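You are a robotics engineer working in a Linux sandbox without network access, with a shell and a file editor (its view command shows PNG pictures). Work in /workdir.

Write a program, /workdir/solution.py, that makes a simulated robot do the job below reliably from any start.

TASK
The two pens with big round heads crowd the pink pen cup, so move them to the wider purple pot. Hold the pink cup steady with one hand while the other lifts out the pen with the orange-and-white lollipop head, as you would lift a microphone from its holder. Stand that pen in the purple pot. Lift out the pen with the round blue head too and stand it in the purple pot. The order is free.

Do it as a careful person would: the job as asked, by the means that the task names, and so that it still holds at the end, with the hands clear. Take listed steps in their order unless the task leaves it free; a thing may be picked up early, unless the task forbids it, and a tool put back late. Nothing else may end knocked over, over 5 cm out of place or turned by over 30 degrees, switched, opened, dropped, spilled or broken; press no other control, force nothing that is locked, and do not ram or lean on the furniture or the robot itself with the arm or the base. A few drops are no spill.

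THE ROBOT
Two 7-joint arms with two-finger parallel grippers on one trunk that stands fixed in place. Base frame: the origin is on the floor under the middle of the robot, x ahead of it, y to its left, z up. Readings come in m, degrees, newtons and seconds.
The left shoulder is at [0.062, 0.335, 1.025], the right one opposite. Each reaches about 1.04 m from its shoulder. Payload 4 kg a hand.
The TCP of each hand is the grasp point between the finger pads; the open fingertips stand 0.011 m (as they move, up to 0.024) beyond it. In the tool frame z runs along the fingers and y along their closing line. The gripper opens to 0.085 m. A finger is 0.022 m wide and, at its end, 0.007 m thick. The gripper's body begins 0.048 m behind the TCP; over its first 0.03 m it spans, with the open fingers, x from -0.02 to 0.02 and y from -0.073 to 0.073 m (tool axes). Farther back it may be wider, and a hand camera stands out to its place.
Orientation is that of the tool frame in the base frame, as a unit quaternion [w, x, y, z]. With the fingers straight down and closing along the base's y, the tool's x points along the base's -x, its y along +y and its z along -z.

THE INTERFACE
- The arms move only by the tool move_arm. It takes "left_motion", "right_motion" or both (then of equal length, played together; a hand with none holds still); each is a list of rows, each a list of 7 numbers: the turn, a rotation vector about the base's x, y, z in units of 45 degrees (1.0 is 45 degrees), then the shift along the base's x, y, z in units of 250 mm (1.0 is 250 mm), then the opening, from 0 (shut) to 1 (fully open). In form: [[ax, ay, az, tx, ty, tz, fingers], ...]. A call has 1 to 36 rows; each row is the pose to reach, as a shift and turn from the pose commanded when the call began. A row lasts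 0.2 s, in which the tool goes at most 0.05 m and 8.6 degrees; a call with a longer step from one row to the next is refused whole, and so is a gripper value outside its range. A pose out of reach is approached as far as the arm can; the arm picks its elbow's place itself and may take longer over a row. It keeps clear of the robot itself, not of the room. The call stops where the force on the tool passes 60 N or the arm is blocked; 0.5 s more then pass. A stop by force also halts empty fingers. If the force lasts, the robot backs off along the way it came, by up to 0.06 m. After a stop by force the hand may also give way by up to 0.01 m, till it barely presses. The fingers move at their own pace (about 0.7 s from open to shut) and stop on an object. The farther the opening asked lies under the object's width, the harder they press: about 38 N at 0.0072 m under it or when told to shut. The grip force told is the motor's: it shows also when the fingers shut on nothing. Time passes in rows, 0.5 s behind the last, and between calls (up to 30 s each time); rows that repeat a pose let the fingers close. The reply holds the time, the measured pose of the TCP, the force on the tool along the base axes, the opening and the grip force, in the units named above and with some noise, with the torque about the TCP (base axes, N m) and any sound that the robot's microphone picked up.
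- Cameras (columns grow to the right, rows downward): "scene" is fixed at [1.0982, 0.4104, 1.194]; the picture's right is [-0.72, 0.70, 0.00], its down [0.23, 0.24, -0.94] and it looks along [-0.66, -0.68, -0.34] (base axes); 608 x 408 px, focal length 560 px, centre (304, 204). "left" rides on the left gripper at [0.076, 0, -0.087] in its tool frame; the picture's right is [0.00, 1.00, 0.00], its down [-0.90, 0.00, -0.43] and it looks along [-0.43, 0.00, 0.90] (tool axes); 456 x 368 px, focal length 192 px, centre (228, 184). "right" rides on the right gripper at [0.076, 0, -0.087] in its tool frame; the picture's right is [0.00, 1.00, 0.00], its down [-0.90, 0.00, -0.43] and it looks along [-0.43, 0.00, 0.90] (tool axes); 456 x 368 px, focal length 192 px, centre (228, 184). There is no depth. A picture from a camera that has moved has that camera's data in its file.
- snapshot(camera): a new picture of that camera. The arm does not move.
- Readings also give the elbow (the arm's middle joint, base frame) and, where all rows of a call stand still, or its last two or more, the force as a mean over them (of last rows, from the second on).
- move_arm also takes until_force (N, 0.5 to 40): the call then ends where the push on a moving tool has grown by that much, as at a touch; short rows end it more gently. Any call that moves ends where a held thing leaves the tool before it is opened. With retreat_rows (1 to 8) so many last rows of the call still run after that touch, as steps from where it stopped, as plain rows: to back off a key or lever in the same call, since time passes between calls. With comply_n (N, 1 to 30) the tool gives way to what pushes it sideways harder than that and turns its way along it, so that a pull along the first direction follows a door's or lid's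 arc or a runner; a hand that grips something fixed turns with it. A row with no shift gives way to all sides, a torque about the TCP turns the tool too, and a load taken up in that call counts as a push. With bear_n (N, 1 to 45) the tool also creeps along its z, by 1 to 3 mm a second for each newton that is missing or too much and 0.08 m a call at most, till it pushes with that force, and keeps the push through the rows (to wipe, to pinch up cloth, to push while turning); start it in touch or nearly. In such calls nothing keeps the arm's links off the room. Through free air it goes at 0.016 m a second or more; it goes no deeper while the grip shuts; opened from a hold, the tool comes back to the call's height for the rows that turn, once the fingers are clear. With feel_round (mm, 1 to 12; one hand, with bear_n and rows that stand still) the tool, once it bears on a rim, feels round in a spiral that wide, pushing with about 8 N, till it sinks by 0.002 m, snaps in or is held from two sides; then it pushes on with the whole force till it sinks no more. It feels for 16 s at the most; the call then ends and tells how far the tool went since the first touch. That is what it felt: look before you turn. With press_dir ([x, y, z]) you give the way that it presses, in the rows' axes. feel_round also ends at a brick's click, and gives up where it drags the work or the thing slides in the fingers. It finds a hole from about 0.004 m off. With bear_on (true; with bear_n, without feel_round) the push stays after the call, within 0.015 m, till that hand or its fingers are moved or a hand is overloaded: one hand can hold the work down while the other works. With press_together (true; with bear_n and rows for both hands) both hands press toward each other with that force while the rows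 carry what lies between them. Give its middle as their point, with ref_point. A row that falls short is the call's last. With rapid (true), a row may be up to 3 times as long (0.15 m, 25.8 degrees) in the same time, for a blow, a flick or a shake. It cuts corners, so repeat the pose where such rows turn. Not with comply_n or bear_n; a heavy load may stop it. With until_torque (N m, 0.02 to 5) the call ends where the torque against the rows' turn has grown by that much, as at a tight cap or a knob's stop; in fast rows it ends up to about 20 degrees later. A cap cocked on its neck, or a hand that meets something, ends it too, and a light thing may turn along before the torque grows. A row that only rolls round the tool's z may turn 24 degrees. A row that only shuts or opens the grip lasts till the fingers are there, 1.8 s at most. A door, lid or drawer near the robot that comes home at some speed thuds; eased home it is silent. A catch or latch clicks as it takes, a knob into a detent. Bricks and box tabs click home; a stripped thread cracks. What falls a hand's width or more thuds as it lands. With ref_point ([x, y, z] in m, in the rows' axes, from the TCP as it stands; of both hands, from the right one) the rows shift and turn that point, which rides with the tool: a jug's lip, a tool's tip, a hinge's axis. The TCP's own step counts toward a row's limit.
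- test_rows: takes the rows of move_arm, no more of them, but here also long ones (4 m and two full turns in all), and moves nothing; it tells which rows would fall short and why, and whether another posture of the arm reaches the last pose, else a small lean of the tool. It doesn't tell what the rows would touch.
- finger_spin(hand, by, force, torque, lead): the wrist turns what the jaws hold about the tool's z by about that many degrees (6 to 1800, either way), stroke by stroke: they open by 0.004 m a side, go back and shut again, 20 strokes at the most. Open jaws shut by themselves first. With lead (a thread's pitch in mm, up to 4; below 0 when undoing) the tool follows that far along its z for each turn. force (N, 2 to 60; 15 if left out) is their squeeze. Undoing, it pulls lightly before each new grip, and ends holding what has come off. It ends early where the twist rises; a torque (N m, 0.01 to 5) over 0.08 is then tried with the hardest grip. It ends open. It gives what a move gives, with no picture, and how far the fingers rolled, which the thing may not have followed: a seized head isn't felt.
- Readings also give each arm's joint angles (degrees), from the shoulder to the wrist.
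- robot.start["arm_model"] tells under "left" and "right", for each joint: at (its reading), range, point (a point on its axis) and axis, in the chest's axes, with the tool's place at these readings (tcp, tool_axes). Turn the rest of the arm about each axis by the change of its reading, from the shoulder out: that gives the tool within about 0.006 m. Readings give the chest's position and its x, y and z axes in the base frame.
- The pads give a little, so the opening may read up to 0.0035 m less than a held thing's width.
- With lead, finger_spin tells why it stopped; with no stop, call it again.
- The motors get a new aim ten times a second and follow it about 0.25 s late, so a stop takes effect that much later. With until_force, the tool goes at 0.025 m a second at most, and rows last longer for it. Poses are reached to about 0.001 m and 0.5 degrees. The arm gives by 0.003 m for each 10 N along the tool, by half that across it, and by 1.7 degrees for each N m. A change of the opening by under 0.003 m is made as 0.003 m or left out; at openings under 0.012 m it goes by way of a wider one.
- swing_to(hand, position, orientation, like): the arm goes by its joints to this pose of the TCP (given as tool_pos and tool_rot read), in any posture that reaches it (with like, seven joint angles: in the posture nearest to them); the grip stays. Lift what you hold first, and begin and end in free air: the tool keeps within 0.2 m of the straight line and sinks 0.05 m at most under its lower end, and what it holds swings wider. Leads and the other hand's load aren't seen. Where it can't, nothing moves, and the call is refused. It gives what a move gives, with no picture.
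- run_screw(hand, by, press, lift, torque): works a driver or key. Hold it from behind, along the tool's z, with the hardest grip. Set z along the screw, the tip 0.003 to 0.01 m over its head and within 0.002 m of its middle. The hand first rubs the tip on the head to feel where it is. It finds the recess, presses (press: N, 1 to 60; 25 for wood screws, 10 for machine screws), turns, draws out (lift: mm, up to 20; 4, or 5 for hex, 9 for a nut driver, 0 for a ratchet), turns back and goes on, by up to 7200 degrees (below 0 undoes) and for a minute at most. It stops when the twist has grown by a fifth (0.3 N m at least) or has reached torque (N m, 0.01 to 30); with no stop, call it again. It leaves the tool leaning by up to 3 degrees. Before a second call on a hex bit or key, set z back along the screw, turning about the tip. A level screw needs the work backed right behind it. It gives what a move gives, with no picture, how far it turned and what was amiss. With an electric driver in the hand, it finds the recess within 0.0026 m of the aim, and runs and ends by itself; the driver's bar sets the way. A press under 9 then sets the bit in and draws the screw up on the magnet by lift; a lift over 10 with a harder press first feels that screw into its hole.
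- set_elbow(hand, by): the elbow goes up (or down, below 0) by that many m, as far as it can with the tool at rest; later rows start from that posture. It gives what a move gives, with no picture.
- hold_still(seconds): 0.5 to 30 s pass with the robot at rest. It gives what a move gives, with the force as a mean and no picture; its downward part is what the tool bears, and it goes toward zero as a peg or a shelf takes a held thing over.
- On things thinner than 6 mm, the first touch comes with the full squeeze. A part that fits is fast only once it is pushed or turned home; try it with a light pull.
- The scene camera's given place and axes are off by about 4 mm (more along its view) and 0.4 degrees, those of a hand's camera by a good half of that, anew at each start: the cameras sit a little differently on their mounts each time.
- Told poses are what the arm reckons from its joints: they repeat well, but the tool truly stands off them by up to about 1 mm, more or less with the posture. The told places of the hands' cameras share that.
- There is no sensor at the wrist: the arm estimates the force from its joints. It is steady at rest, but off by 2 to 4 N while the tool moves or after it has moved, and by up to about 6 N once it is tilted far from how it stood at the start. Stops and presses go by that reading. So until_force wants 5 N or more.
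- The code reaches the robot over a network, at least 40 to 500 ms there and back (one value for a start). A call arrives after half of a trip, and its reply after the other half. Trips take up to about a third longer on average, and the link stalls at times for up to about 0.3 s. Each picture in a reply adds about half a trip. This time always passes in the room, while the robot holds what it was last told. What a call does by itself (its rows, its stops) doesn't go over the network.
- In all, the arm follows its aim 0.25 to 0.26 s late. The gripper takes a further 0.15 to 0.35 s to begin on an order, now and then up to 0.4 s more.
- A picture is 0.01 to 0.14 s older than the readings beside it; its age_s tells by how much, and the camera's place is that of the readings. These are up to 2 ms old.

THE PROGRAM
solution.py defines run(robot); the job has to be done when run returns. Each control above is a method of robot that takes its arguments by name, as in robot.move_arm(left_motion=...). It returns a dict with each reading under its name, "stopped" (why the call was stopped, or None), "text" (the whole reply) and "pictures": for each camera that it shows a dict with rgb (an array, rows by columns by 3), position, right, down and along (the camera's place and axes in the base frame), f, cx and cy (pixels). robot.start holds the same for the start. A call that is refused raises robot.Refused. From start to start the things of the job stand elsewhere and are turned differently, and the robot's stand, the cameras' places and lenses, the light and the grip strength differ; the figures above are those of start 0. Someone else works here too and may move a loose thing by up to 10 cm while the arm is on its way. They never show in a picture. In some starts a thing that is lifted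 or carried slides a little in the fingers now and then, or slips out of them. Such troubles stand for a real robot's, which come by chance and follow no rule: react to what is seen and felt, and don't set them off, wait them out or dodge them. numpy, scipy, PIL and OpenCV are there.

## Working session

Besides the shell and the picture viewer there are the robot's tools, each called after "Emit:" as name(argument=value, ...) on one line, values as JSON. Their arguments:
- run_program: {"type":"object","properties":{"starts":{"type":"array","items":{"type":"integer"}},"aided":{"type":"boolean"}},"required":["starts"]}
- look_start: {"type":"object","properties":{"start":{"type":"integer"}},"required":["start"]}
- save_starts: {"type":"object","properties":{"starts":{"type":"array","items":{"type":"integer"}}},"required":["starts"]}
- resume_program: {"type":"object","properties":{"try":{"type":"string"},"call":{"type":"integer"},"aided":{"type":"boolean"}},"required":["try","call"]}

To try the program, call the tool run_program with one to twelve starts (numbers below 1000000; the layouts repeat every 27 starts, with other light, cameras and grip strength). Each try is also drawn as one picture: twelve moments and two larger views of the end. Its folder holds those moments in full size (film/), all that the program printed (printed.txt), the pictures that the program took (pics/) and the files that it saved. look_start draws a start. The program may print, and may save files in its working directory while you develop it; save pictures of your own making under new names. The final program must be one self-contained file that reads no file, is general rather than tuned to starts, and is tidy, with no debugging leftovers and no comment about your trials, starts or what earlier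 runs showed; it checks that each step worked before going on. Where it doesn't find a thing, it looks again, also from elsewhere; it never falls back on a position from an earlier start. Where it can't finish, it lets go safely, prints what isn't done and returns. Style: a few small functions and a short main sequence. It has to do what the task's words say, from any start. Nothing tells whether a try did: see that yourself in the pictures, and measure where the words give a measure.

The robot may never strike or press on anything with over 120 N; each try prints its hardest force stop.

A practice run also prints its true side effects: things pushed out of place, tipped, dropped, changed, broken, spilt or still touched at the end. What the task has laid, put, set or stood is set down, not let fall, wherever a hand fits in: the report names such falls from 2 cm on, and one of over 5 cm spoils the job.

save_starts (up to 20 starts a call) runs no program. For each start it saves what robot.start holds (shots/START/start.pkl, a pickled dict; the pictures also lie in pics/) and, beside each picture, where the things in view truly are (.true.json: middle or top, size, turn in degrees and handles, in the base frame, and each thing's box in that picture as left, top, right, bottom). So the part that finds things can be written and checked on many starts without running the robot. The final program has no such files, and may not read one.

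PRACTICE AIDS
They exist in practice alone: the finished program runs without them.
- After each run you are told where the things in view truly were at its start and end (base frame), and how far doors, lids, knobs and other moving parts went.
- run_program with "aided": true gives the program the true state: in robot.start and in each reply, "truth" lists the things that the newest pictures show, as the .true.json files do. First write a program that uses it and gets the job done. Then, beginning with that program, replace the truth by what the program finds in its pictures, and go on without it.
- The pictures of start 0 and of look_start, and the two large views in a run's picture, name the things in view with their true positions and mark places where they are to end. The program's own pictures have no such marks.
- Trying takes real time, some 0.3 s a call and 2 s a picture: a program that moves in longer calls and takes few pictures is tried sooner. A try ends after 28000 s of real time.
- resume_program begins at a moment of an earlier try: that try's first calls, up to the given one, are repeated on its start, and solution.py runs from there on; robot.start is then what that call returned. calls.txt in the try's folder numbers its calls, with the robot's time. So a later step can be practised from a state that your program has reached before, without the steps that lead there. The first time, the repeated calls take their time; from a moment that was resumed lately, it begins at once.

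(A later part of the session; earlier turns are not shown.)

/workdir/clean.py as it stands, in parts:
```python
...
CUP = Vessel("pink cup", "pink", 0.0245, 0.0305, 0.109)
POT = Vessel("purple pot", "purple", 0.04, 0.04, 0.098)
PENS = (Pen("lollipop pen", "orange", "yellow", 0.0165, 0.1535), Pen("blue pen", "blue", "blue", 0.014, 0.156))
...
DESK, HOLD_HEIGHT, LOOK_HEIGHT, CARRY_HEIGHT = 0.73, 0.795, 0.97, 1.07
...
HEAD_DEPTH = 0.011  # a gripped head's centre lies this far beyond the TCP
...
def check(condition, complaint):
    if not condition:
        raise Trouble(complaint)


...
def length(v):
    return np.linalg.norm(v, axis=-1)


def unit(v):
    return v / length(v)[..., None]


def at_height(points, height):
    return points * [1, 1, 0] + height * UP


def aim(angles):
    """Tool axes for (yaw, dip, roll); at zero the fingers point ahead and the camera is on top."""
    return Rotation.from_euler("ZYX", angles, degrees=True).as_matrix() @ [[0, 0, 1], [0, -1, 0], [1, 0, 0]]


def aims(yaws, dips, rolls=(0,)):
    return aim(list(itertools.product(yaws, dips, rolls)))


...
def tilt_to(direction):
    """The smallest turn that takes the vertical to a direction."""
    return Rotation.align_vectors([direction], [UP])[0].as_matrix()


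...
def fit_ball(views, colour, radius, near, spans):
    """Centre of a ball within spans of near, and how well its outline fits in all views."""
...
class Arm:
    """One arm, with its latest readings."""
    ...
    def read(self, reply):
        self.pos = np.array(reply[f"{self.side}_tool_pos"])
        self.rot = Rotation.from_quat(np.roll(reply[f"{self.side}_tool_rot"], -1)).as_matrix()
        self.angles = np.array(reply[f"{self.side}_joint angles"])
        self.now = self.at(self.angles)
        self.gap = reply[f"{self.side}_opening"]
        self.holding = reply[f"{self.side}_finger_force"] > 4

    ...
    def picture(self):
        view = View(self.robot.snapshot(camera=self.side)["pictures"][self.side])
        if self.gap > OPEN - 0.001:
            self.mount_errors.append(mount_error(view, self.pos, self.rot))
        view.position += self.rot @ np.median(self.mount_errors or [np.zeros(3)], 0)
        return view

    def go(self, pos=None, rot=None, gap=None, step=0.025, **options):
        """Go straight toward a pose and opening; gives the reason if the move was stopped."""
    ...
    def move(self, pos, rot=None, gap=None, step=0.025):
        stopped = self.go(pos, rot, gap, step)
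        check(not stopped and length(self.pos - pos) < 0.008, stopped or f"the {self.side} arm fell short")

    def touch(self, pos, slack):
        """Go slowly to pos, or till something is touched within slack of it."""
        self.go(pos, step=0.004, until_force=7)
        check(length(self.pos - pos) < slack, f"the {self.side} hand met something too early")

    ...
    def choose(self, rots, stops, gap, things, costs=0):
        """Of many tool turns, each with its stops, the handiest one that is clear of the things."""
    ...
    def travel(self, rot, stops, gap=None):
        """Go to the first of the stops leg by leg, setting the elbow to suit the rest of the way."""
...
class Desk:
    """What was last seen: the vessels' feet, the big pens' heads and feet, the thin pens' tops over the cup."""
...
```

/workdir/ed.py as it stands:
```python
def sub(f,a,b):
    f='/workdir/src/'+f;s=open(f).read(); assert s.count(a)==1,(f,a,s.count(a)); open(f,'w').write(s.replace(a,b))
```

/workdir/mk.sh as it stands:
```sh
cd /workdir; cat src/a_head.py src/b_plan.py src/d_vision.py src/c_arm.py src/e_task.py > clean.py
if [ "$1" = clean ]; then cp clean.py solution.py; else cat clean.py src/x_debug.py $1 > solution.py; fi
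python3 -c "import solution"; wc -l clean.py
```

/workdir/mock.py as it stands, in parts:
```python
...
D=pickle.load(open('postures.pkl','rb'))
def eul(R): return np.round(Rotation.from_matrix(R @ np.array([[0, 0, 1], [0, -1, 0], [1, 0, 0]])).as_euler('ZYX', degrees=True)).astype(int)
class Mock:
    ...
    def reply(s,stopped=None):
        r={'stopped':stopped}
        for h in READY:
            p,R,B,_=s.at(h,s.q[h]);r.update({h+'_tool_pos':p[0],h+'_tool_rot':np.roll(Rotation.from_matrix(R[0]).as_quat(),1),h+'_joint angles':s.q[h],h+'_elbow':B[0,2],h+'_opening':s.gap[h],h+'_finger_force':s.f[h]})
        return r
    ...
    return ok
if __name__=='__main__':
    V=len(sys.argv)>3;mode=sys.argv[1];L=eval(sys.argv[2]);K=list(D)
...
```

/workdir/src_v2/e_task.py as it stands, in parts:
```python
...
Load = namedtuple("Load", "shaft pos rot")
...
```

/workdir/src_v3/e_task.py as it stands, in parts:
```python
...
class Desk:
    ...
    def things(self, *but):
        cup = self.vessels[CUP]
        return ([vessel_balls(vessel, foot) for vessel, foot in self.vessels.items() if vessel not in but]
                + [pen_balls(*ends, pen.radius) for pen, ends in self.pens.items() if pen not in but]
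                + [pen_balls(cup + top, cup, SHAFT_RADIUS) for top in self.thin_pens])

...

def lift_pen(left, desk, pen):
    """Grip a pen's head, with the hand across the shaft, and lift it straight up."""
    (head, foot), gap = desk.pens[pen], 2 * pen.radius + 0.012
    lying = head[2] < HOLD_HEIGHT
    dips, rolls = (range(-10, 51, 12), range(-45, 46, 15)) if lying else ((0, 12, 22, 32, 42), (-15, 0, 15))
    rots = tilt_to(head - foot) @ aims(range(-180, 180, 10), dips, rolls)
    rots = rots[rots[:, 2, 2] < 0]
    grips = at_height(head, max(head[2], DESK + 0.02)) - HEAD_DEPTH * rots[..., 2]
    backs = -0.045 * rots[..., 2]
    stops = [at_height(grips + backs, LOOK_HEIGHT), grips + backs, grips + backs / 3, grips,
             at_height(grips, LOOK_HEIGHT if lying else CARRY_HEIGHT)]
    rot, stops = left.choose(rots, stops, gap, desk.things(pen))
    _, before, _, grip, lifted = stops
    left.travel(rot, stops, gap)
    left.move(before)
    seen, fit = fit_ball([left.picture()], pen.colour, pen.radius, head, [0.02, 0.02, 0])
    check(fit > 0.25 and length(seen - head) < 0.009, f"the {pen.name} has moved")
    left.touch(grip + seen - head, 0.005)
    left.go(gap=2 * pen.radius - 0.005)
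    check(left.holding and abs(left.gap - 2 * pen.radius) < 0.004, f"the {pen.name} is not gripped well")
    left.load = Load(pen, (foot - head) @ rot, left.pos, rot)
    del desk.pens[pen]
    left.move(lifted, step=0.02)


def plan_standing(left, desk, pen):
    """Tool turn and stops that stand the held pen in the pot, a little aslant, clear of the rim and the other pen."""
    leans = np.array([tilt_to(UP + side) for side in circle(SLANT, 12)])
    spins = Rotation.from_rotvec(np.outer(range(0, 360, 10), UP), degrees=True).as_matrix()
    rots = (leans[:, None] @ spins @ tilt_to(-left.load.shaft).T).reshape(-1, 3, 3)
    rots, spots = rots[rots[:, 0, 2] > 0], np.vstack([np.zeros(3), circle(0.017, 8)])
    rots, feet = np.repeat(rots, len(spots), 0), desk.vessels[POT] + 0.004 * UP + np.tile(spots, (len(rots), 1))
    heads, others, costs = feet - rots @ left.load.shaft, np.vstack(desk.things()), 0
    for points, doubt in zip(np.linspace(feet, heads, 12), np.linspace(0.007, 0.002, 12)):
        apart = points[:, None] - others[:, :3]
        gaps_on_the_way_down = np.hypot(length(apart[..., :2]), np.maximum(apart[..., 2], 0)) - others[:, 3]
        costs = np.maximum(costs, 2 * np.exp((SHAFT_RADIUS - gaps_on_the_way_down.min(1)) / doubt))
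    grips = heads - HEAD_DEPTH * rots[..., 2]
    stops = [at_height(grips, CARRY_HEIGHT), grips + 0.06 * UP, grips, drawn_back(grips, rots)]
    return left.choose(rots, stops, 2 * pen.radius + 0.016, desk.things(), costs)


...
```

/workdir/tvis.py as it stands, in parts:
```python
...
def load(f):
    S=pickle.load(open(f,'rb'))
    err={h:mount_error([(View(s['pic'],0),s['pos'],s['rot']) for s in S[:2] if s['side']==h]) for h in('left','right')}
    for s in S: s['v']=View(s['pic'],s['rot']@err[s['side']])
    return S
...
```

Emit:
run_program(starts=[54018,54016], aided=true)

```text
start 54018: the program ran to its end; ended at 200 s after 107 calls; force stops 0; side effects: none; picture: runs/021_start54018/film.png
truly, at the start (base frame, m): pink pen cup middle [0.8, -0.13, 0.784], turned -90.0 degrees; lollipop pen middle [0.79, -0.143, 0.817], turned -93.0 degrees; pen pot middle [0.852, 0.032, 0.779], turned 114.0 degrees; blue topper pen middle [0.815, -0.141, 0.818], turned -91.0 degrees; lilac pen middle [0.784, -0.122, 0.813], turned -90.0 degrees; white pen middle [0.797, -0.113, 0.807], turned -90.0 degrees; bookmark ribbon middle [0.643, -0.463, 0.716]
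truly, at the end (base frame, m): pink pen cup middle [0.798, -0.129, 0.784], turned -89.0 degrees; lollipop pen middle [0.842, 0.042, 0.804], turned -94.0 degrees; pen pot middle [0.852, 0.032, 0.779], turned 114.0 degrees; blue topper pen middle [0.865, 0.025, 0.804], turned -60.0 degrees; lilac pen middle [0.782, -0.121, 0.813], turned -90.0 degrees; white pen middle [0.798, -0.111, 0.807], turned -93.0 degrees; notebook cover middle [0.833, -0.402, 0.748], turned to -0.0 degrees (shut 0.0, open 182.0); black notebook middle [0.833, -0.402, 0.738], turned -103.0 degrees; wooden hanger middle [0.773, 0.321, 0.736], turned 158.0 degrees
truly, parts that move: notebook cover turns from 0 (shut) to 182 (open) degrees: -0 at the start, -0 to -0 on the way, -0 at the end; monitor power button slides from 0 (shut) to 2 (open) mm: -0 at the start, -0 to -0 on the way, -0 at the end
END [('loll', 35, [-10, 10, 25]), ('blue', 35, [13, -7, 25])]

start 54016: the program ran to its end; ended at 365 s after 195 calls; force stops 0; side effects: none; picture: runs/021_start54016/film.png
truly, at the start (base frame, m): pink pen cup middle [0.8, -0.08, 0.784], turned -90.0 degrees; lollipop pen middle [0.79, -0.093, 0.817], turned -93.0 degrees; pen pot middle [0.99, 0.035, 0.779], turned -139.0 degrees; blue topper pen middle [0.815, -0.091, 0.818], turned -91.0 degrees; lilac pen middle [0.784, -0.072, 0.813], turned -90.0 degrees; white pen middle [0.797, -0.063, 0.807], turned -90.0 degrees; bookmark ribbon middle [0.643, -0.413, 0.716]
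truly, at the end (base frame, m): pink pen cup middle [0.8, -0.079, 0.784], turned -90.0 degrees; lollipop pen middle [0.977, 0.029, 0.804], turned 73.0 degrees; pen pot middle [0.99, 0.035, 0.779], turned -139.0 degrees; blue topper pen middle [0.975, 0.05, 0.81], turned -100.0 degrees; lilac pen middle [0.783, -0.071, 0.813], turned -92.0 degrees; white pen middle [0.797, -0.062, 0.807], turned -86.0 degrees; notebook cover middle [0.833, -0.352, 0.748], turned to -0.0 degrees (shut 0.0, open 182.0); black notebook middle [0.833, -0.352, 0.738], turned -103.0 degrees; bookmark ribbon middle [0.643, -0.413, 0.716]; wooden hanger middle [0.773, 0.371, 0.736], turned 158.0 degrees; monitor middle [1.226, -0.016, 0.886], turned -89.0 degrees
truly, parts that move: notebook cover turns from 0 (shut) to 182 (open) degrees: -0 at the start, -0 to -0 on the way, -0 at the end; shoe box lid turns from 0 (shut) to 100 (open) degrees: 31.4 at the start, 31.4 to 31.4 on the way, 31.4 at the end; top pink drawer slides from 0 (shut) to 360 (open) mm: 0 at the start, 0 to 0 on the way, 0 at the end; monitor power button slides from 0 (shut) to 2 (open) mm: -0 at the start, -0 to -0 on the way, -0 at the end
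Trouble: stopped in row 5 (left hand): the held thing left the tool; the commanded pose is now the measured one
Trouble: the blue pen has moved
END [('loll', 35, [-13, -6, 25]), ('blue', 28, [-15, 15, 31])]
```

```bash
cd /workdir && for s in 54018 54016; do grep INHAND runs/021_start$s/log.txt | cut -c11-100 | paste - - | head -24; echo; done
```

```text
65.0 l z1.07 [-51  15  58] g32.8 	66.2 r z1.07 [-51  16  58] g32.8 
67.9 r z1.07 [-51  15  58] g32.8 	69.8 r z1.07 [-51  16  58] g32.8 
72.6 r z1.07 [-51  15  58] g32.8 	77.1 l z1.07 [-51  16  58] g32.8 
78.5 l z1.07 [-51  16  58] g32.8 	80.0 l z1.07 [-51  16  59] g32.8 
81.4 l z1.07 [-51  16  58] g32.8 	84.8 r z1.07 [-51  16  58] g32.8 
88.2 r z1.07 [-51  16  58] g32.8 	92.4 l z1.07 [-51  17  58] g32.8 
94.0 l z1.00 [-52  16  59] g32.8 	96.3 l z0.91 [-51  16  59] g32.8 
98.9 l z0.89 [-51  17  58] g32.8 stopped in row 9 (left hand): the force on the tool chang	148.2 l z1.07 [-62 -17  40] g27.5 
149.5 r z1.07 [-63 -17  40] g27.5 	151.1 r z1.07 [-62 -17  39] g27.5 
153.0 r z1.07 [-63 -17  39] g27.5 	155.6 r z1.07 [-63 -17  39] g27.5 
159.8 l z1.07 [-63 -17  39] g27.5 	161.1 l z1.07 [-63 -16  40] g27.5 
162.5 l z1.07 [-62 -17  40] g27.5 	165.7 r z1.07 [-62 -17  40] g27.5 
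169.4 r z1.07 [-62 -17  40] g27.5 	174.0 l z1.07 [-63 -17  40] g27.5 
175.7 l z1.00 [-62 -16  39] g27.5 	177.9 l z0.92 [-62 -17  40] g27.5 
180.6 l z0.89 [-62 -17  39] g27.5 stopped in row 9 (left hand): the force on the tool chan	

68.0 l z1.07 [-60   0  48] g32.9 	69.3 r z1.07 [-60   0  48] g32.9 
71.2 r z1.07 [-60   0  48] g32.9 	73.2 r z1.07 [-60   0  48] g32.9 
76.0 r z1.07 [-61   1  47] g32.9 	79.8 l z1.07 [-61   0  47] g32.9 
81.2 l z1.07 [-61   0  47] g32.9 	83.0 l z1.07 [-60   0  47] g32.9 
84.6 l z1.07 [-61   1  47] g32.9 	88.0 r z1.07 [-62   0  48] g32.9 
92.1 r z1.07 [-61   1  47] g32.9 	98.0 l z1.07 [-61   1  47] g32.9 
99.5 l z1.07 [-61   0  47] g32.9 	101.2 l z1.00 [-61   0  47] g32.9 
103.1 l z0.94 [-192   20   30] g28.1 stopped in row 5 (left hand): the held thing left the	104.0 l z0.94 [-216   36   36] g28.1 
215.6 l z0.97 [-47 -43  50] g32.9 	217.4 r z0.97 [-47 -44  50] g32.9 
220.6 l z0.98 [-47 -43  50] g32.9 	222.2 l z1.00 [-46 -44  50] g32.9 
223.9 l z1.01 [-47 -43  50] g32.9 	225.5 l z1.03 [-47 -43  51] g32.9 
227.1 l z1.04 [-47 -43  50] g32.9 	228.9 l z1.06 [-47 -43  50] g32.9 
230.5 l z1.07 [-47 -42  51] g32.9 	232.4 r z1.07 [-46 -43  51] g32.9 
235.4 r z1.07 [-46 -43  51] g32.9 	240.1 l z1.07 [-46 -43  50] g32.9 
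241.3 l z1.07 [-46 -43  50] g32.9 	243.1 l z1.00 [-46 -43  50] g32.9 
245.4 l z0.91 [-46 -43  50] g32.9 	247.8 l z0.89 [-46 -43  50] g32.9 stopped in row 9 (left hand): the force on the tool chan
299.5 l z1.07 [-63 -16  39] g27.6 	300.8 r z1.07 [-63 -17  39] g27.6 
302.5 r z1.07 [-63 -17  39] g27.6 	304.4 r z1.07 [-63 -17  39] g27.6 
307.7 r z1.07 [-62 -16  38] g27.6 	313.5 l z1.07 [-63 -17  39] g27.6 
315.0 l z1.07 [-63 -16  38] g27.6 	317.2 l z1.07 [-64 -17  38] g27.6 
319.8 l z1.07 [-64 -17  38] g27.6 	321.4 l z1.07 [-64 -17  39] g27.6 
324.9 r z1.07 [-64 -17  38] g27.6 	328.4 r z1.07 [-64 -17  38] g27.6 
334.8 l z1.07 [-63 -18  38] g27.6 	336.2 l z1.07 [-64 -17  36] g27.6 
337.8 l z1.00 [-64 -17  36] g27.6 	340.1 l z0.91 [-64 -17  36] g27.6 
```

```bash
cd /workdir && python3 - <<'E'
from ed import sub
sub('e_task.py','left.go(gap=2 * pen.radius - 0.005)','left.go(gap=2 * pen.radius - 0.012)')
E
sh mk.sh
```

```text
789 clean.py
```

Emit:
run_program(starts=[54016,54012,318,248], aided=true)

```text
start 54016: the program ran to its end; ended at 421 s after 233 calls; force stops 0; side effects: none; picture: runs/022_start54016/film.png
truly, at the start (base frame, m): pink pen cup middle [0.8, -0.08, 0.784], turned -90.0 degrees; lollipop pen middle [0.79, -0.093, 0.817], turned -93.0 degrees; pen pot middle [0.99, 0.035, 0.779], turned -139.0 degrees; blue topper pen middle [0.815, -0.091, 0.818], turned -91.0 degrees; lilac pen middle [0.784, -0.072, 0.813], turned -90.0 degrees; white pen middle [0.797, -0.063, 0.807], turned -90.0 degrees; bookmark ribbon middle [0.643, -0.413, 0.716]
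truly, at the end (base frame, m): pink pen cup middle [0.799, -0.08, 0.784], turned -90.0 degrees; lollipop pen middle [0.892, -0.004, 0.741], turned -139.0 degrees; pen pot middle [0.99, 0.035, 0.779], turned -139.0 degrees; blue topper pen middle [0.996, 0.048, 0.804], turned 8.0 degrees; lilac pen middle [0.783, -0.071, 0.813], turned -90.0 degrees; white pen middle [0.797, -0.062, 0.807], turned -88.0 degrees; notebook cover middle [0.833, -0.352, 0.748], turned to -0.0 degrees (shut 0.0, open 182.0); black notebook middle [0.833, -0.352, 0.738], turned -103.0 degrees; wooden hanger middle [0.773, 0.371, 0.736], turned 158.0 degrees; bookmark ribbon middle [0.643, -0.413, 0.716]
truly, parts that move: notebook cover turns from 0 (shut) to 182 (open) degrees: -0 at the start, -0 to -0 on the way, -0 at the end; shoe box lid turns from 0 (shut) to 100 (open) degrees: 31.4 at the start, 31.4 to 31.4 on the way, 31.4 at the end; monitor power button slides from 0 (shut) to 2 (open) mm: -0 at the start, -0 to -0 on the way, -0 at the end; top pink drawer slides from 0 (shut) to 360 (open) mm: 0 at the start, 0 to 0 on the way, 0 at the end; lamp shade turns from 0 (shut) to -33 (open) degrees: -0 at the start, -0 to -0 on the way, -0 at the end
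Trouble: stopped in row 1 (left hand): the held thing left the tool; the commanded pose is now the measured one
Trouble: the lollipop pen has moved
Trouble: the lollipop pen has moved
Trouble: the lollipop pen has moved
Trouble: the lollipop pen has moved
Not done: the lollipop pen does not stand in the purple pot.
END [('loll', 85, [-98, -39, -38]), ('blue', 35, [6, 13, 25])]

start 54012: the program ran to its end; ended at 232 s after 122 calls; force stops 0; side effects: none; picture: runs/022_start54012/film.png
truly, at the start (base frame, m): pink pen cup middle [0.75, -0.08, 0.784], turned -90.0 degrees; lollipop pen middle [0.74, -0.093, 0.817], turned -93.0 degrees; pen pot middle [0.975, 0.091, 0.779], turned -130.0 degrees; blue topper pen middle [0.765, -0.091, 0.818], turned -91.0 degrees; lilac pen middle [0.734, -0.072, 0.813], turned -90.0 degrees; white pen middle [0.747, -0.063, 0.807], turned -90.0 degrees; wooden hanger middle [0.723, 0.371, 0.736], turned 157.0 degrees
truly, at the end (base frame, m): pink pen cup middle [0.751, -0.08, 0.784], turned -91.0 degrees; lollipop pen middle [0.963, 0.099, 0.804], turned -112.0 degrees; pen pot middle [0.975, 0.091, 0.779], turned -130.0 degrees; blue topper pen middle [0.982, 0.107, 0.805], turned -73.0 degrees; white pen middle [0.747, -0.063, 0.807], turned -87.0 degrees; lilac pen middle [0.735, -0.071, 0.813], turned -93.0 degrees; notebook cover middle [0.783, -0.352, 0.748], turned to -0.0 degrees (shut 0.0, open 182.0); black notebook middle [0.783, -0.353, 0.738], turned -103.0 degrees; wooden hanger middle [0.723, 0.371, 0.736], turned 157.0 degrees; monitor middle [1.176, -0.017, 0.886], turned -89.0 degrees
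truly, parts that move: notebook cover turns from 0 (shut) to 182 (open) degrees: -0 at the start, -0 to -0 on the way, -0 at the end; monitor power button slides from 0 (shut) to 2 (open) mm: -0 at the start, -0 to -0 on the way, -0 at the end; top pink drawer slides from 0 (shut) to 360 (open) mm: 0 at the start, 0 to 0 on the way, 0 at the end
END [('loll', 35, [-12, 8, 25]), ('blue', 33, [7, 16, 26])]

start 318: the program ran to its end; ended at 194 s after 108 calls; force stops 0; side effects: none; picture: runs/022_start318/film.png
truly, at the start (base frame, m): pink pen cup middle [0.75, -0.08, 0.784], turned -90.0 degrees; lollipop pen middle [0.74, -0.093, 0.817], turned -93.0 degrees; pen pot middle [0.876, 0.071, 0.779], turned -122.0 degrees; blue topper pen middle [0.765, -0.091, 0.818], turned -91.0 degrees; white pen middle [0.747, -0.063, 0.807], turned -90.0 degrees; lilac pen middle [0.734, -0.072, 0.813], turned -90.0 degrees; bookmark ribbon middle [0.593, -0.413, 0.716]; wooden hanger middle [0.723, 0.371, 0.736], turned 158.0 degrees
truly, at the end (base frame, m): pink pen cup middle [0.75, -0.08, 0.784], turned -90.0 degrees; lollipop pen middle [0.868, 0.083, 0.804], turned -117.0 degrees; pen pot middle [0.876, 0.071, 0.779], turned -122.0 degrees; blue topper pen middle [0.893, 0.065, 0.806], turned -104.0 degrees; lilac pen middle [0.734, -0.071, 0.813], turned -90.0 degrees; white pen middle [0.747, -0.062, 0.807], turned -86.0 degrees; notebook cover middle [0.783, -0.352, 0.748], turned to -0.0 degrees (shut 0.0, open 182.0); black notebook middle [0.783, -0.352, 0.738], turned -103.0 degrees; wooden hanger middle [0.723, 0.371, 0.736], turned 158.0 degrees
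truly, parts that move: notebook cover turns from 0 (shut) to 182 (open) degrees: -0 at the start, -0 to -0 on the way, -0 at the end; monitor power button slides from 0 (shut) to 2 (open) mm: -0 at the start, -0 to -0 on the way, -0 at the end; top pink drawer slides from 0 (shut) to 360 (open) mm: 0 at the start, 0 to 0 on the way, 0 at the end
END [('loll', 35, [-8, 12, 25]), ('blue', 33, [17, -6, 27])]

start 248: the program ran to its end; ended at 172 s after 105 calls; force stops 0; side effects: none; picture: runs/022_start248/film.png
truly, at the start (base frame, m): pink pen cup middle [0.75, -0.03, 0.784], turned -90.0 degrees; lollipop pen middle [0.74, -0.043, 0.817], turned -93.0 degrees; pen pot middle [0.694, 0.096, 0.779], turned 155.0 degrees; blue topper pen middle [0.765, -0.041, 0.818], turned -91.0 degrees; bookmark ribbon middle [0.593, -0.363, 0.716]; lilac pen middle [0.734, -0.022, 0.813], turned -90.0 degrees; white pen middle [0.747, -0.013, 0.807], turned -90.0 degrees; notebook cover middle [0.783, -0.302, 0.748], turned to -0.0 degrees (shut 0.0, open 182.0); black notebook middle [0.783, -0.302, 0.738], turned -103.0 degrees
truly, at the end (base frame, m): pink pen cup middle [0.749, -0.029, 0.784], turned -90.0 degrees; lollipop pen middle [0.688, 0.113, 0.805], turned -78.0 degrees; pen pot middle [0.694, 0.099, 0.779], turned 155.0 degrees; blue topper pen middle [0.708, 0.095, 0.804], turned -62.0 degrees; lilac pen middle [0.733, -0.021, 0.813], turned -90.0 degrees; white pen middle [0.747, -0.012, 0.807], turned -86.0 degrees; bookmark ribbon middle [0.593, -0.363, 0.716]; notebook cover middle [0.783, -0.302, 0.748], turned to -0.0 degrees (shut 0.0, open 182.0); black notebook middle [0.783, -0.302, 0.738], turned -103.0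 degrees
truly, parts that move: notebook cover turns from 0 (shut) to 182 (open) degrees: -0 at the start, -0 to -0 on the way, -0 at the end; monitor power button slides from 0 (shut) to 2 (open) mm: -0 at the start, -0 to -0 on the way, -0 at the end; top pink drawer slides from 0 (shut) to 360 (open) mm: 0 at the start, 0 to 0 on the way, 0 at the end
Trouble: stopped in row 6 (left hand): the held thing left the tool; the commanded pose is now the measured one
END [('loll', 35, [-6, 14, 26]), ('blue', 35, [14, -4, 25])]
```

```bash
cd /workdir && grep -h -B1 "left the tool" runs/022_*/log.txt | cut -c1-110; grep -h "move_ l.*1.07" runs/022_start318/log.txt | head -2 | cut -c1-100
```

```text
  fit_vessel purple pot v[9] [0.694 0.097 0.73 ] 0.815 (0.0s)
82.3 move_ l [0.717 0.116 0.914] [-7 32  4] g21.3 f0 F[-1  3  1] el[0.42 0.42 1.23] q[ 164  -62  114  110  135
--
100.2 move_ l [0.978 0.076 1.069] [-18  27 -15] g32.9 f21 F[-4 -1 -3] el[0.46 0.34 1.15] q[  1  74 -85  33  99
101.4 move_ l [0.978 0.077 1.057] [-18  27 -15] g21.1 f0 F[-2 -2 -3] el[0.46 0.34 1.14] q[  0  75 -84  35 100 
56.4 move_ l [ 0.718 -0.103  1.07 ] [-12  34  29] g32.6 f24 F[-2 -1 -2] el[0.41 0.26 1.25] q[ 14  58
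68.2 move_ l [ 0.747 -0.055  1.07 ] [-11  33  23] g32.6 f24 F[-1  0 -1] el[0.41 0.3  1.25] q[  6  58
```

```bash
cd /workdir && grep "fit_ball orange\|choose left" runs/022_start54016/log.txt | tail -17 | cut -c1-100; cat show.py
```

```text
  fit_ball orange v[17, 18] [0.844 0.044 0.748] 0.401 (0.2s)
  fit_ball orange v[19, 20] [0.839 0.04  0.753] 0.264 (0.2s)
  fit_ball orange v[21, 22] [0.841 0.043 0.75 ] 0.571 (0.3s)
  choose left n784 [-63  43 178] gaps [65, 67, 90, 88, 84, 214] (3.8s)
  fit_ball orange v[23] [0.837 0.054 0.75 ] 0.588 (0.0s)
  fit_ball orange v[24, 25] [0.839 0.04  0.753] 0.278 (0.3s)
  fit_ball orange v[26, 27] [0.841 0.043 0.75 ] 0.573 (0.2s)
  choose left n784 [-63  43 178] gaps [66, 66, 90, 89, 84, 212] (3.5s)
  fit_ball orange v[28] [0.838 0.056 0.75 ] 0.583 (0.0s)
  fit_ball orange v[29, 30] [0.839 0.039 0.754] 0.316 (0.3s)
  fit_ball orange v[31, 32] [0.841 0.043 0.75 ] 0.576 (0.3s)
  choose left n784 [-63  43 178] gaps [66, 67, 90, 89, 84, 213] (4.4s)
  fit_ball orange v[33] [0.836 0.056 0.75 ] 0.548 (0.0s)
  fit_ball orange v[34, 35] [0.84  0.041 0.752] 0.278 (0.2s)
  fit_ball orange v[36, 37] [0.841 0.043 0.75 ] 0.578 (0.2s)
  choose left n784 [-62  44 178] gaps [66, 67, 91, 89, 84, 212] (3.4s)
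  fit_ball orange v[38] [0.837 0.057 0.75 ] 0.552 (0.0s)
import pickle,sys,cv2,numpy as np
S=pickle.load(open(f'runs/{sys.argv[1]}/shots.pkl','rb'));ims=[]
for i in map(int,sys.argv[2:]):
    s=S[i];im=np.ascontiguousarray((255*(s['pic']['rgb'][...,::-1]/255)**.7).astype(np.uint8));cv2.putText(im,f"{i} {s['side']}",(5,15),0,.5,(0,255,255));ims.append(im)
    for n in('lollipop pen','blue topper pen'):
        t=s['truth'].get(n)
        if t: print(i,n[:4],t['centre'],t['tilt'],t['foot_top_z'],end=' | ')
    print()
n=2 if len(ims)in(2,4) else 3
while len(ims)%n: ims.append(0*ims[0])
cv2.imwrite('pics/show.png',np.vstack([np.hstack(ims[i:i+n]) for i in range(0,len(ims),n)]))
```

```bash
cd /workdir && python3 show.py 022_start54016 21 22 23
```

```text
21 loll [0.892, -0.004, 0.741] 85 [0.71, 0.771] | 21 blue [0.996, 0.048, 0.804] 35 [0.723, 0.885] | 
22 loll [0.892, -0.004, 0.741] 85 [0.71, 0.771] | 22 blue [0.996, 0.048, 0.804] 35 [0.723, 0.885] | 
23 loll [0.892, -0.004, 0.741] 85 [0.71, 0.771] | 23 blue [0.996, 0.048, 0.804] 35 [0.723, 0.885] | 
```

View /workdir/pics/show.png

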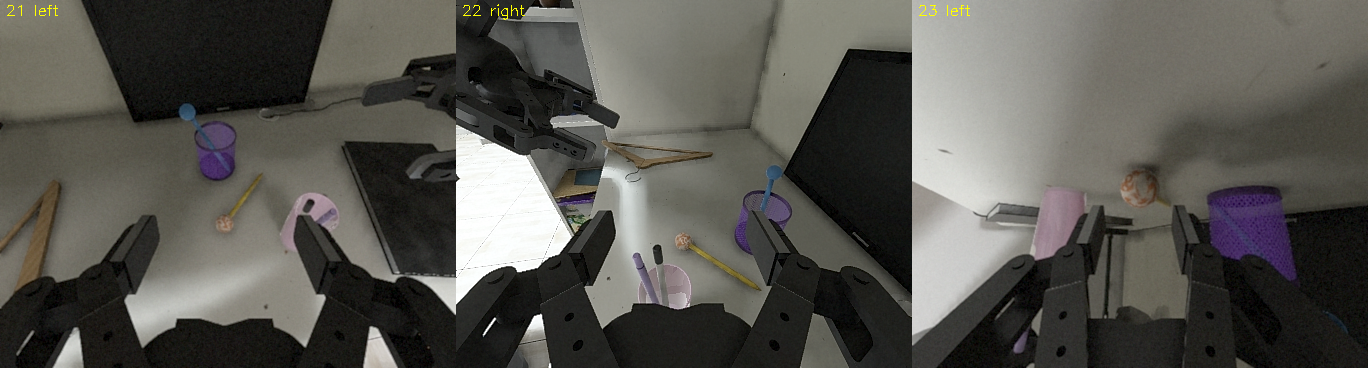

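```bash
cd /workdir && python3 - <<'E'
from ed import sub
s=open('src/e_task.py').read()
i=s.index('def lift_pen(');j=s.index('def plan_standing(')
s=s[:i]+'''def plan_grip(left, desk, pen, gap):
    """Tool turn and stops that take a pen by its head, with the hand across the shaft, and lift it straight up."""
    head, foot = desk.pens[pen]
    lying = head[2] < HOLD_HEIGHT
    dips, rolls = (range(-10, 51, 12), range(-45, 46, 15)) if lying else ((0, 12, 22, 32, 42), (-15, 0, 15))
    rots = tilt_to(head - foot) @ aims(range(-180, 180, 10), dips, rolls)
    rots = rots[rots[:, 2, 2] < 0]
    grips = at_height(head, max(head[2], DESK + 0.02)) - HEAD_DEPTH * rots[..., 2]
    backs = -0.045 * rots[..., 2]
    stops = [at_height(grips + backs, LOOK_HEIGHT), grips + backs, grips + backs / 3, grips,
             at_height(grips, LOOK_HEIGHT if lying else CARRY_HEIGHT)]
    return left.choose(rots, stops, gap, desk.things(pen))


def lift_pen(left, desk, pen):
    """Come up to a pen's head, mend the aim by a close look, grip and lift."""
    (head, foot), gap = desk.pens[pen], 2 * pen.radius + 0.012
    rot, stops = plan_grip(left, desk, pen, gap)
    _, before, _, grip, lifted = stops
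    left.travel(rot, stops, gap)
    left.move(before)
    view = left.picture()
    seen, fit = fit_ball([view], pen.colour, pen.radius, head, [0.02, 0.02, 0.004])
    sight = unit(seen - view.position)
    shift = seen - head - sight * (sight @ (seen - head))  # one picture tells little along the line of sight
    check(fit > 0.25 and length(shift) < 0.008, f"the {pen.name} has moved")
    left.touch(grip + shift, 0.005)
    left.go(gap=2 * pen.radius - 0.009)
    check(left.holding and abs(left.gap - 2 * pen.radius) < 0.004, f"the {pen.name} is not gripped well")
    left.load = Load(pen, (foot - head) @ rot, left.pos, rot)
    del desk.pens[pen]
    left.move(lifted, step=0.02)


'''+s[j:]
open('src/e_task.py','w').write(s)
E
sh mk.sh; awk '$2>100 && $2<108' runs/022_start54016/calls.txt
```

```text
798 clean.py
50 100.2 s move_arm
51 101.4 s move_arm
52 102.3 s move_arm
53 104.9 s move_arm
54 107.1 s move_arm
```

Emit:
resume_program(try="022_start54016", call=53, aided=true)

```text
start 54016: the program ran to its end; ended at 439 s after 88 calls; force stops 0; side effects: none; picture: runs/023_start54016/film.png
truly, at the start (base frame, m): pink pen cup middle [0.8, -0.08, 0.784], turned -90.0 degrees; lollipop pen middle [0.79, -0.093, 0.817], turned -93.0 degrees; pen pot middle [0.99, 0.035, 0.779], turned -139.0 degrees; blue topper pen middle [0.815, -0.091, 0.818], turned -91.0 degrees; lilac pen middle [0.784, -0.072, 0.813], turned -90.0 degrees; white pen middle [0.797, -0.063, 0.807], turned -90.0 degrees; bookmark ribbon middle [0.643, -0.413, 0.716]
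truly, at the end (base frame, m): pink pen cup middle [0.8, -0.08, 0.784], turned -90.0 degrees; lollipop pen middle [0.892, -0.003, 0.741], turned -139.0 degrees; pen pot middle [0.99, 0.035, 0.779], turned -139.0 degrees; blue topper pen middle [0.818, -0.086, 0.818], turned -87.0 degrees; lilac pen middle [0.783, -0.072, 0.813], turned -90.0 degrees; white pen middle [0.797, -0.062, 0.807], turned -88.0 degrees; notebook cover middle [0.833, -0.352, 0.748], turned to -0.0 degrees (shut 0.0, open 182.0); black notebook middle [0.833, -0.352, 0.738], turned -103.0 degrees; bookmark ribbon middle [0.643, -0.413, 0.716]; wooden hanger middle [0.773, 0.371, 0.736], turned 158.0 degrees
truly, parts that move: notebook cover turns from 0 (shut) to 182 (open) degrees: -0 at the start, -0 to -0 on the way, -0 at the end; shoe box lid turns from 0 (shut) to 100 (open) degrees: 31.4 at the start, 31.4 to 31.4 on the way, 31.4 at the end; top pink drawer slides from 0 (shut) to 360 (open) mm: 0 at the start, 0 to 0 on the way, 0 at the end
Trouble: no free way for the left hand
Trouble: no free way for the left hand
Trouble: no free way for the left hand
Trouble: no free way for the left hand
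Trouble: no free way for the left hand
Trouble: no free way for the left hand
Trouble: no free way for the left hand
Trouble: no free way for the left hand
Trouble: no free way for the left hand
Trouble: no free way for the left hand
Not done: the lollipop pen does not stand in the purple pot.
Not done: the blue pen does not stand in the purple pot.
END [('loll', 85, [-98, -38, -38]), ('blue', 9, [-172, -121, 39])]
```

```bash
cd /workdir && grep " l \[\|choose left\|fit_ball orange" runs/023_start54016/log.txt | cut -c1-125 | head -34 | tail -24
```

```text
  fit_ball orange v[4, 5] [0.843 0.044 0.748] 0.484 (0.3s)
151.1 move_ l [0.715 0.047 0.97 ] [-15  30   0] g84.8 f0 F[-3 -1 -2] el[0.43 0.42 1.2 ] q[-12  66 -79 102 131  66 -93]  
152.3 move_ l [0.744 0.061 0.97 ] [-10  30   0] g84.8 f0 F[-3 -2 -2] el[0.44 0.41 1.19] q[-11  67 -78  97 131  67 -93]  
  fit_ball orange v[6, 7] [0.841 0.043 0.75 ] 0.525 (0.2s)
  choose left n784 [-63  43 178] gaps [67, 66, 91, 90, 86, 213] (4.3s)
165.5 set_e l [0.745 0.062 0.97 ] [-10  30   0] g84.8 f0 F[-3 -3 -2] el[0.45 0.42 1.15] q[-11  74 -87  97 134  74 -87]  
167.0 move_ l [0.755 0.064 0.97 ] [ -9  38 -19] g44.9 f0 F[-3 -2 -2] el[0.46 0.41 1.13] q[-10  76 -94  88 125  77 -94]  
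168.7 move_ l [0.767 0.067 0.97 ] [-11  46 -41] g44.9 f0 F[-2 -1 -2] el[0.46 0.4  1.12] q[  -8   78 -100   78  118   80 -102]
170.2 move_ l [0.778 0.069 0.97 ] [-19  53 -67] g44.9 f0 F[-1  1 -2] el[0.47 0.39 1.11] q[  -7   79 -106   67  110   81 -108]
171.8 move_ l [0.789 0.072 0.97 ] [-32  56 -97] g44.9 f0 F[-2 -1 -2] el[0.47 0.39 1.1 ] q[  -7   80 -110   58  104   81 -117]
173.5 move_ l [0.8   0.075 0.97 ] [ -47   55 -129] g44.9 f0 F[-2  0 -2] el[0.47 0.4  1.09] q[  -7   82 -116   50   99   80 -1
175.3 move_ l [0.811 0.078 0.97 ] [ -58   51 -158] g44.9 f0 F[ 0  0 -2] el[0.47 0.4  1.07] q[  -8   85 -122   44   95   79 -1
176.9 move_ l [0.823 0.08  0.97 ] [-63  43 178] g44.9 f0 F[-2 -1 -2] el[0.47 0.42 1.04] q[ -10   89 -126   44   92   75 -150]
179.2 move_ l [0.822 0.08  0.788] [-63  43 178] g44.9 f0 F[-2 -1 -2] el[0.45 0.43 0.92] q[ -12  106 -123   51   97   64 -146]
  fit_ball orange v[8] [0.842 0.045 0.746] 0.767 (0.0s)
182.7 move_ l [0.838 0.052 0.754] [-63  43 178] g44.9 f0 F[-3 -1 -3] el[0.46 0.4  0.91] q[  -8  106 -122   43   96   60 -141]
184.7 move_ l [0.838 0.052 0.754] [-63  43 178] g32.9 f22 F[-4 -1 -1] el[0.46 0.4  0.91] q[  -8  106 -122   43   96   60 -141
187.6 move_ l [0.837 0.05  0.969] [-63  43 178] g32.9 f21 F[-2 -1 -2] el[0.48 0.38 1.05] q[  -5   87 -126   37   92   74 -148
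209.2 move_ l [0.837 0.05  0.969] [-63  43 178] g32.9 f21 F[-2 -1 -2] el[0.48 0.38 1.05] q[  -5   87 -126   37   92   74 -148
211.1 move_ l [0.836 0.05  1.071] [-63  43 178] g32.9 f22 F[-2 -1 -2] el[0.46 0.33 1.14] q[   2   75 -128   18   90   80 -141
230.2 move_ l [0.837 0.05  1.071] [-63  43 178] g32.9 f21 F[-2 -1 -2] el[0.46 0.34 1.14] q[   1   75 -128   19   90   80 -141
231.1 move_ l [0.837 0.05  1.071] [-63  43 178] g32.9 f21 F[-2 -1 -2] el[0.46 0.34 1.14] q[   1   75 -128   19   90   80 -141
250.8 move_ l [0.837 0.05  1.07 ] [-63  43 178] g32.9 f22 F[-2 -1 -3] el[0.46 0.33 1.14] q[   2   75 -128   18   90   80 -141
251.7 move_ l [0.837 0.05  1.07 ] [-63  43 178] g32.9 f22 F[-2 -1 -2] el[0.46 0.33 1.14] q[   2   75 -128   18   90   80 -141
```

```bash
cd /workdir && cat > t4.py <<'E'
exec(open('mock.py').read().split("if __name__")[0])
for q in ([-5,87,-126,37,92,74,-148.],[-11,67,-78,97,131,67,-93.]):
  for pot in ([.99,.035,.73],[.9,.035,.73],[.8,.1,.73]):
    m=Mock(D[16]);m.q['left']=np.array(q);m.q['right']=np.array([123,-101,57,63,48,92,66.]);m.start={**D[16],**m.reply()}
    L,R=Arm(m,'left'),Arm(m,'right');L.other,R.other=R,L;d=Desk();d.vessels={CUP:np.array([.8,-.08,.73]),POT:np.array(pot)}
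    L.load=Load(PENS[0],np.array([.112,-.104,-.012])@aim([-63,43,178]),0,0)
    try: r,s=plan_standing(L,d,PENS[0]);print(q[6],pot,L.load.shaft,eul(r),s[0])
    except Trouble as t: print(q[6],pot,t)
E
OMP_NUM_THREADS=1 python3 t4.py
```

```text
-148.0 [0.99, 0.035, 0.73] no free way for the left hand
-148.0 [0.9, 0.035, 0.73] [-0.091  0.049  0.113] [-26  36  17] [0.873 0.071 1.07 ]
-148.0 [0.8, 0.1, 0.73] [-0.091  0.049  0.113] [-1 42 11] [0.773 0.132 1.07 ]
-93.0 [0.99, 0.035, 0.73] [-0.091  0.049  0.113] [-13  34  22] [0.949 0.056 1.07 ]
-93.0 [0.9, 0.035, 0.73] [-0.091  0.049  0.113] [-10  40  12] [0.873 0.069 1.07 ]
-93.0 [0.8, 0.1, 0.73] [-0.091  0.049  0.113] [-1 42 11] [0.773 0.132 1.07 ]
```

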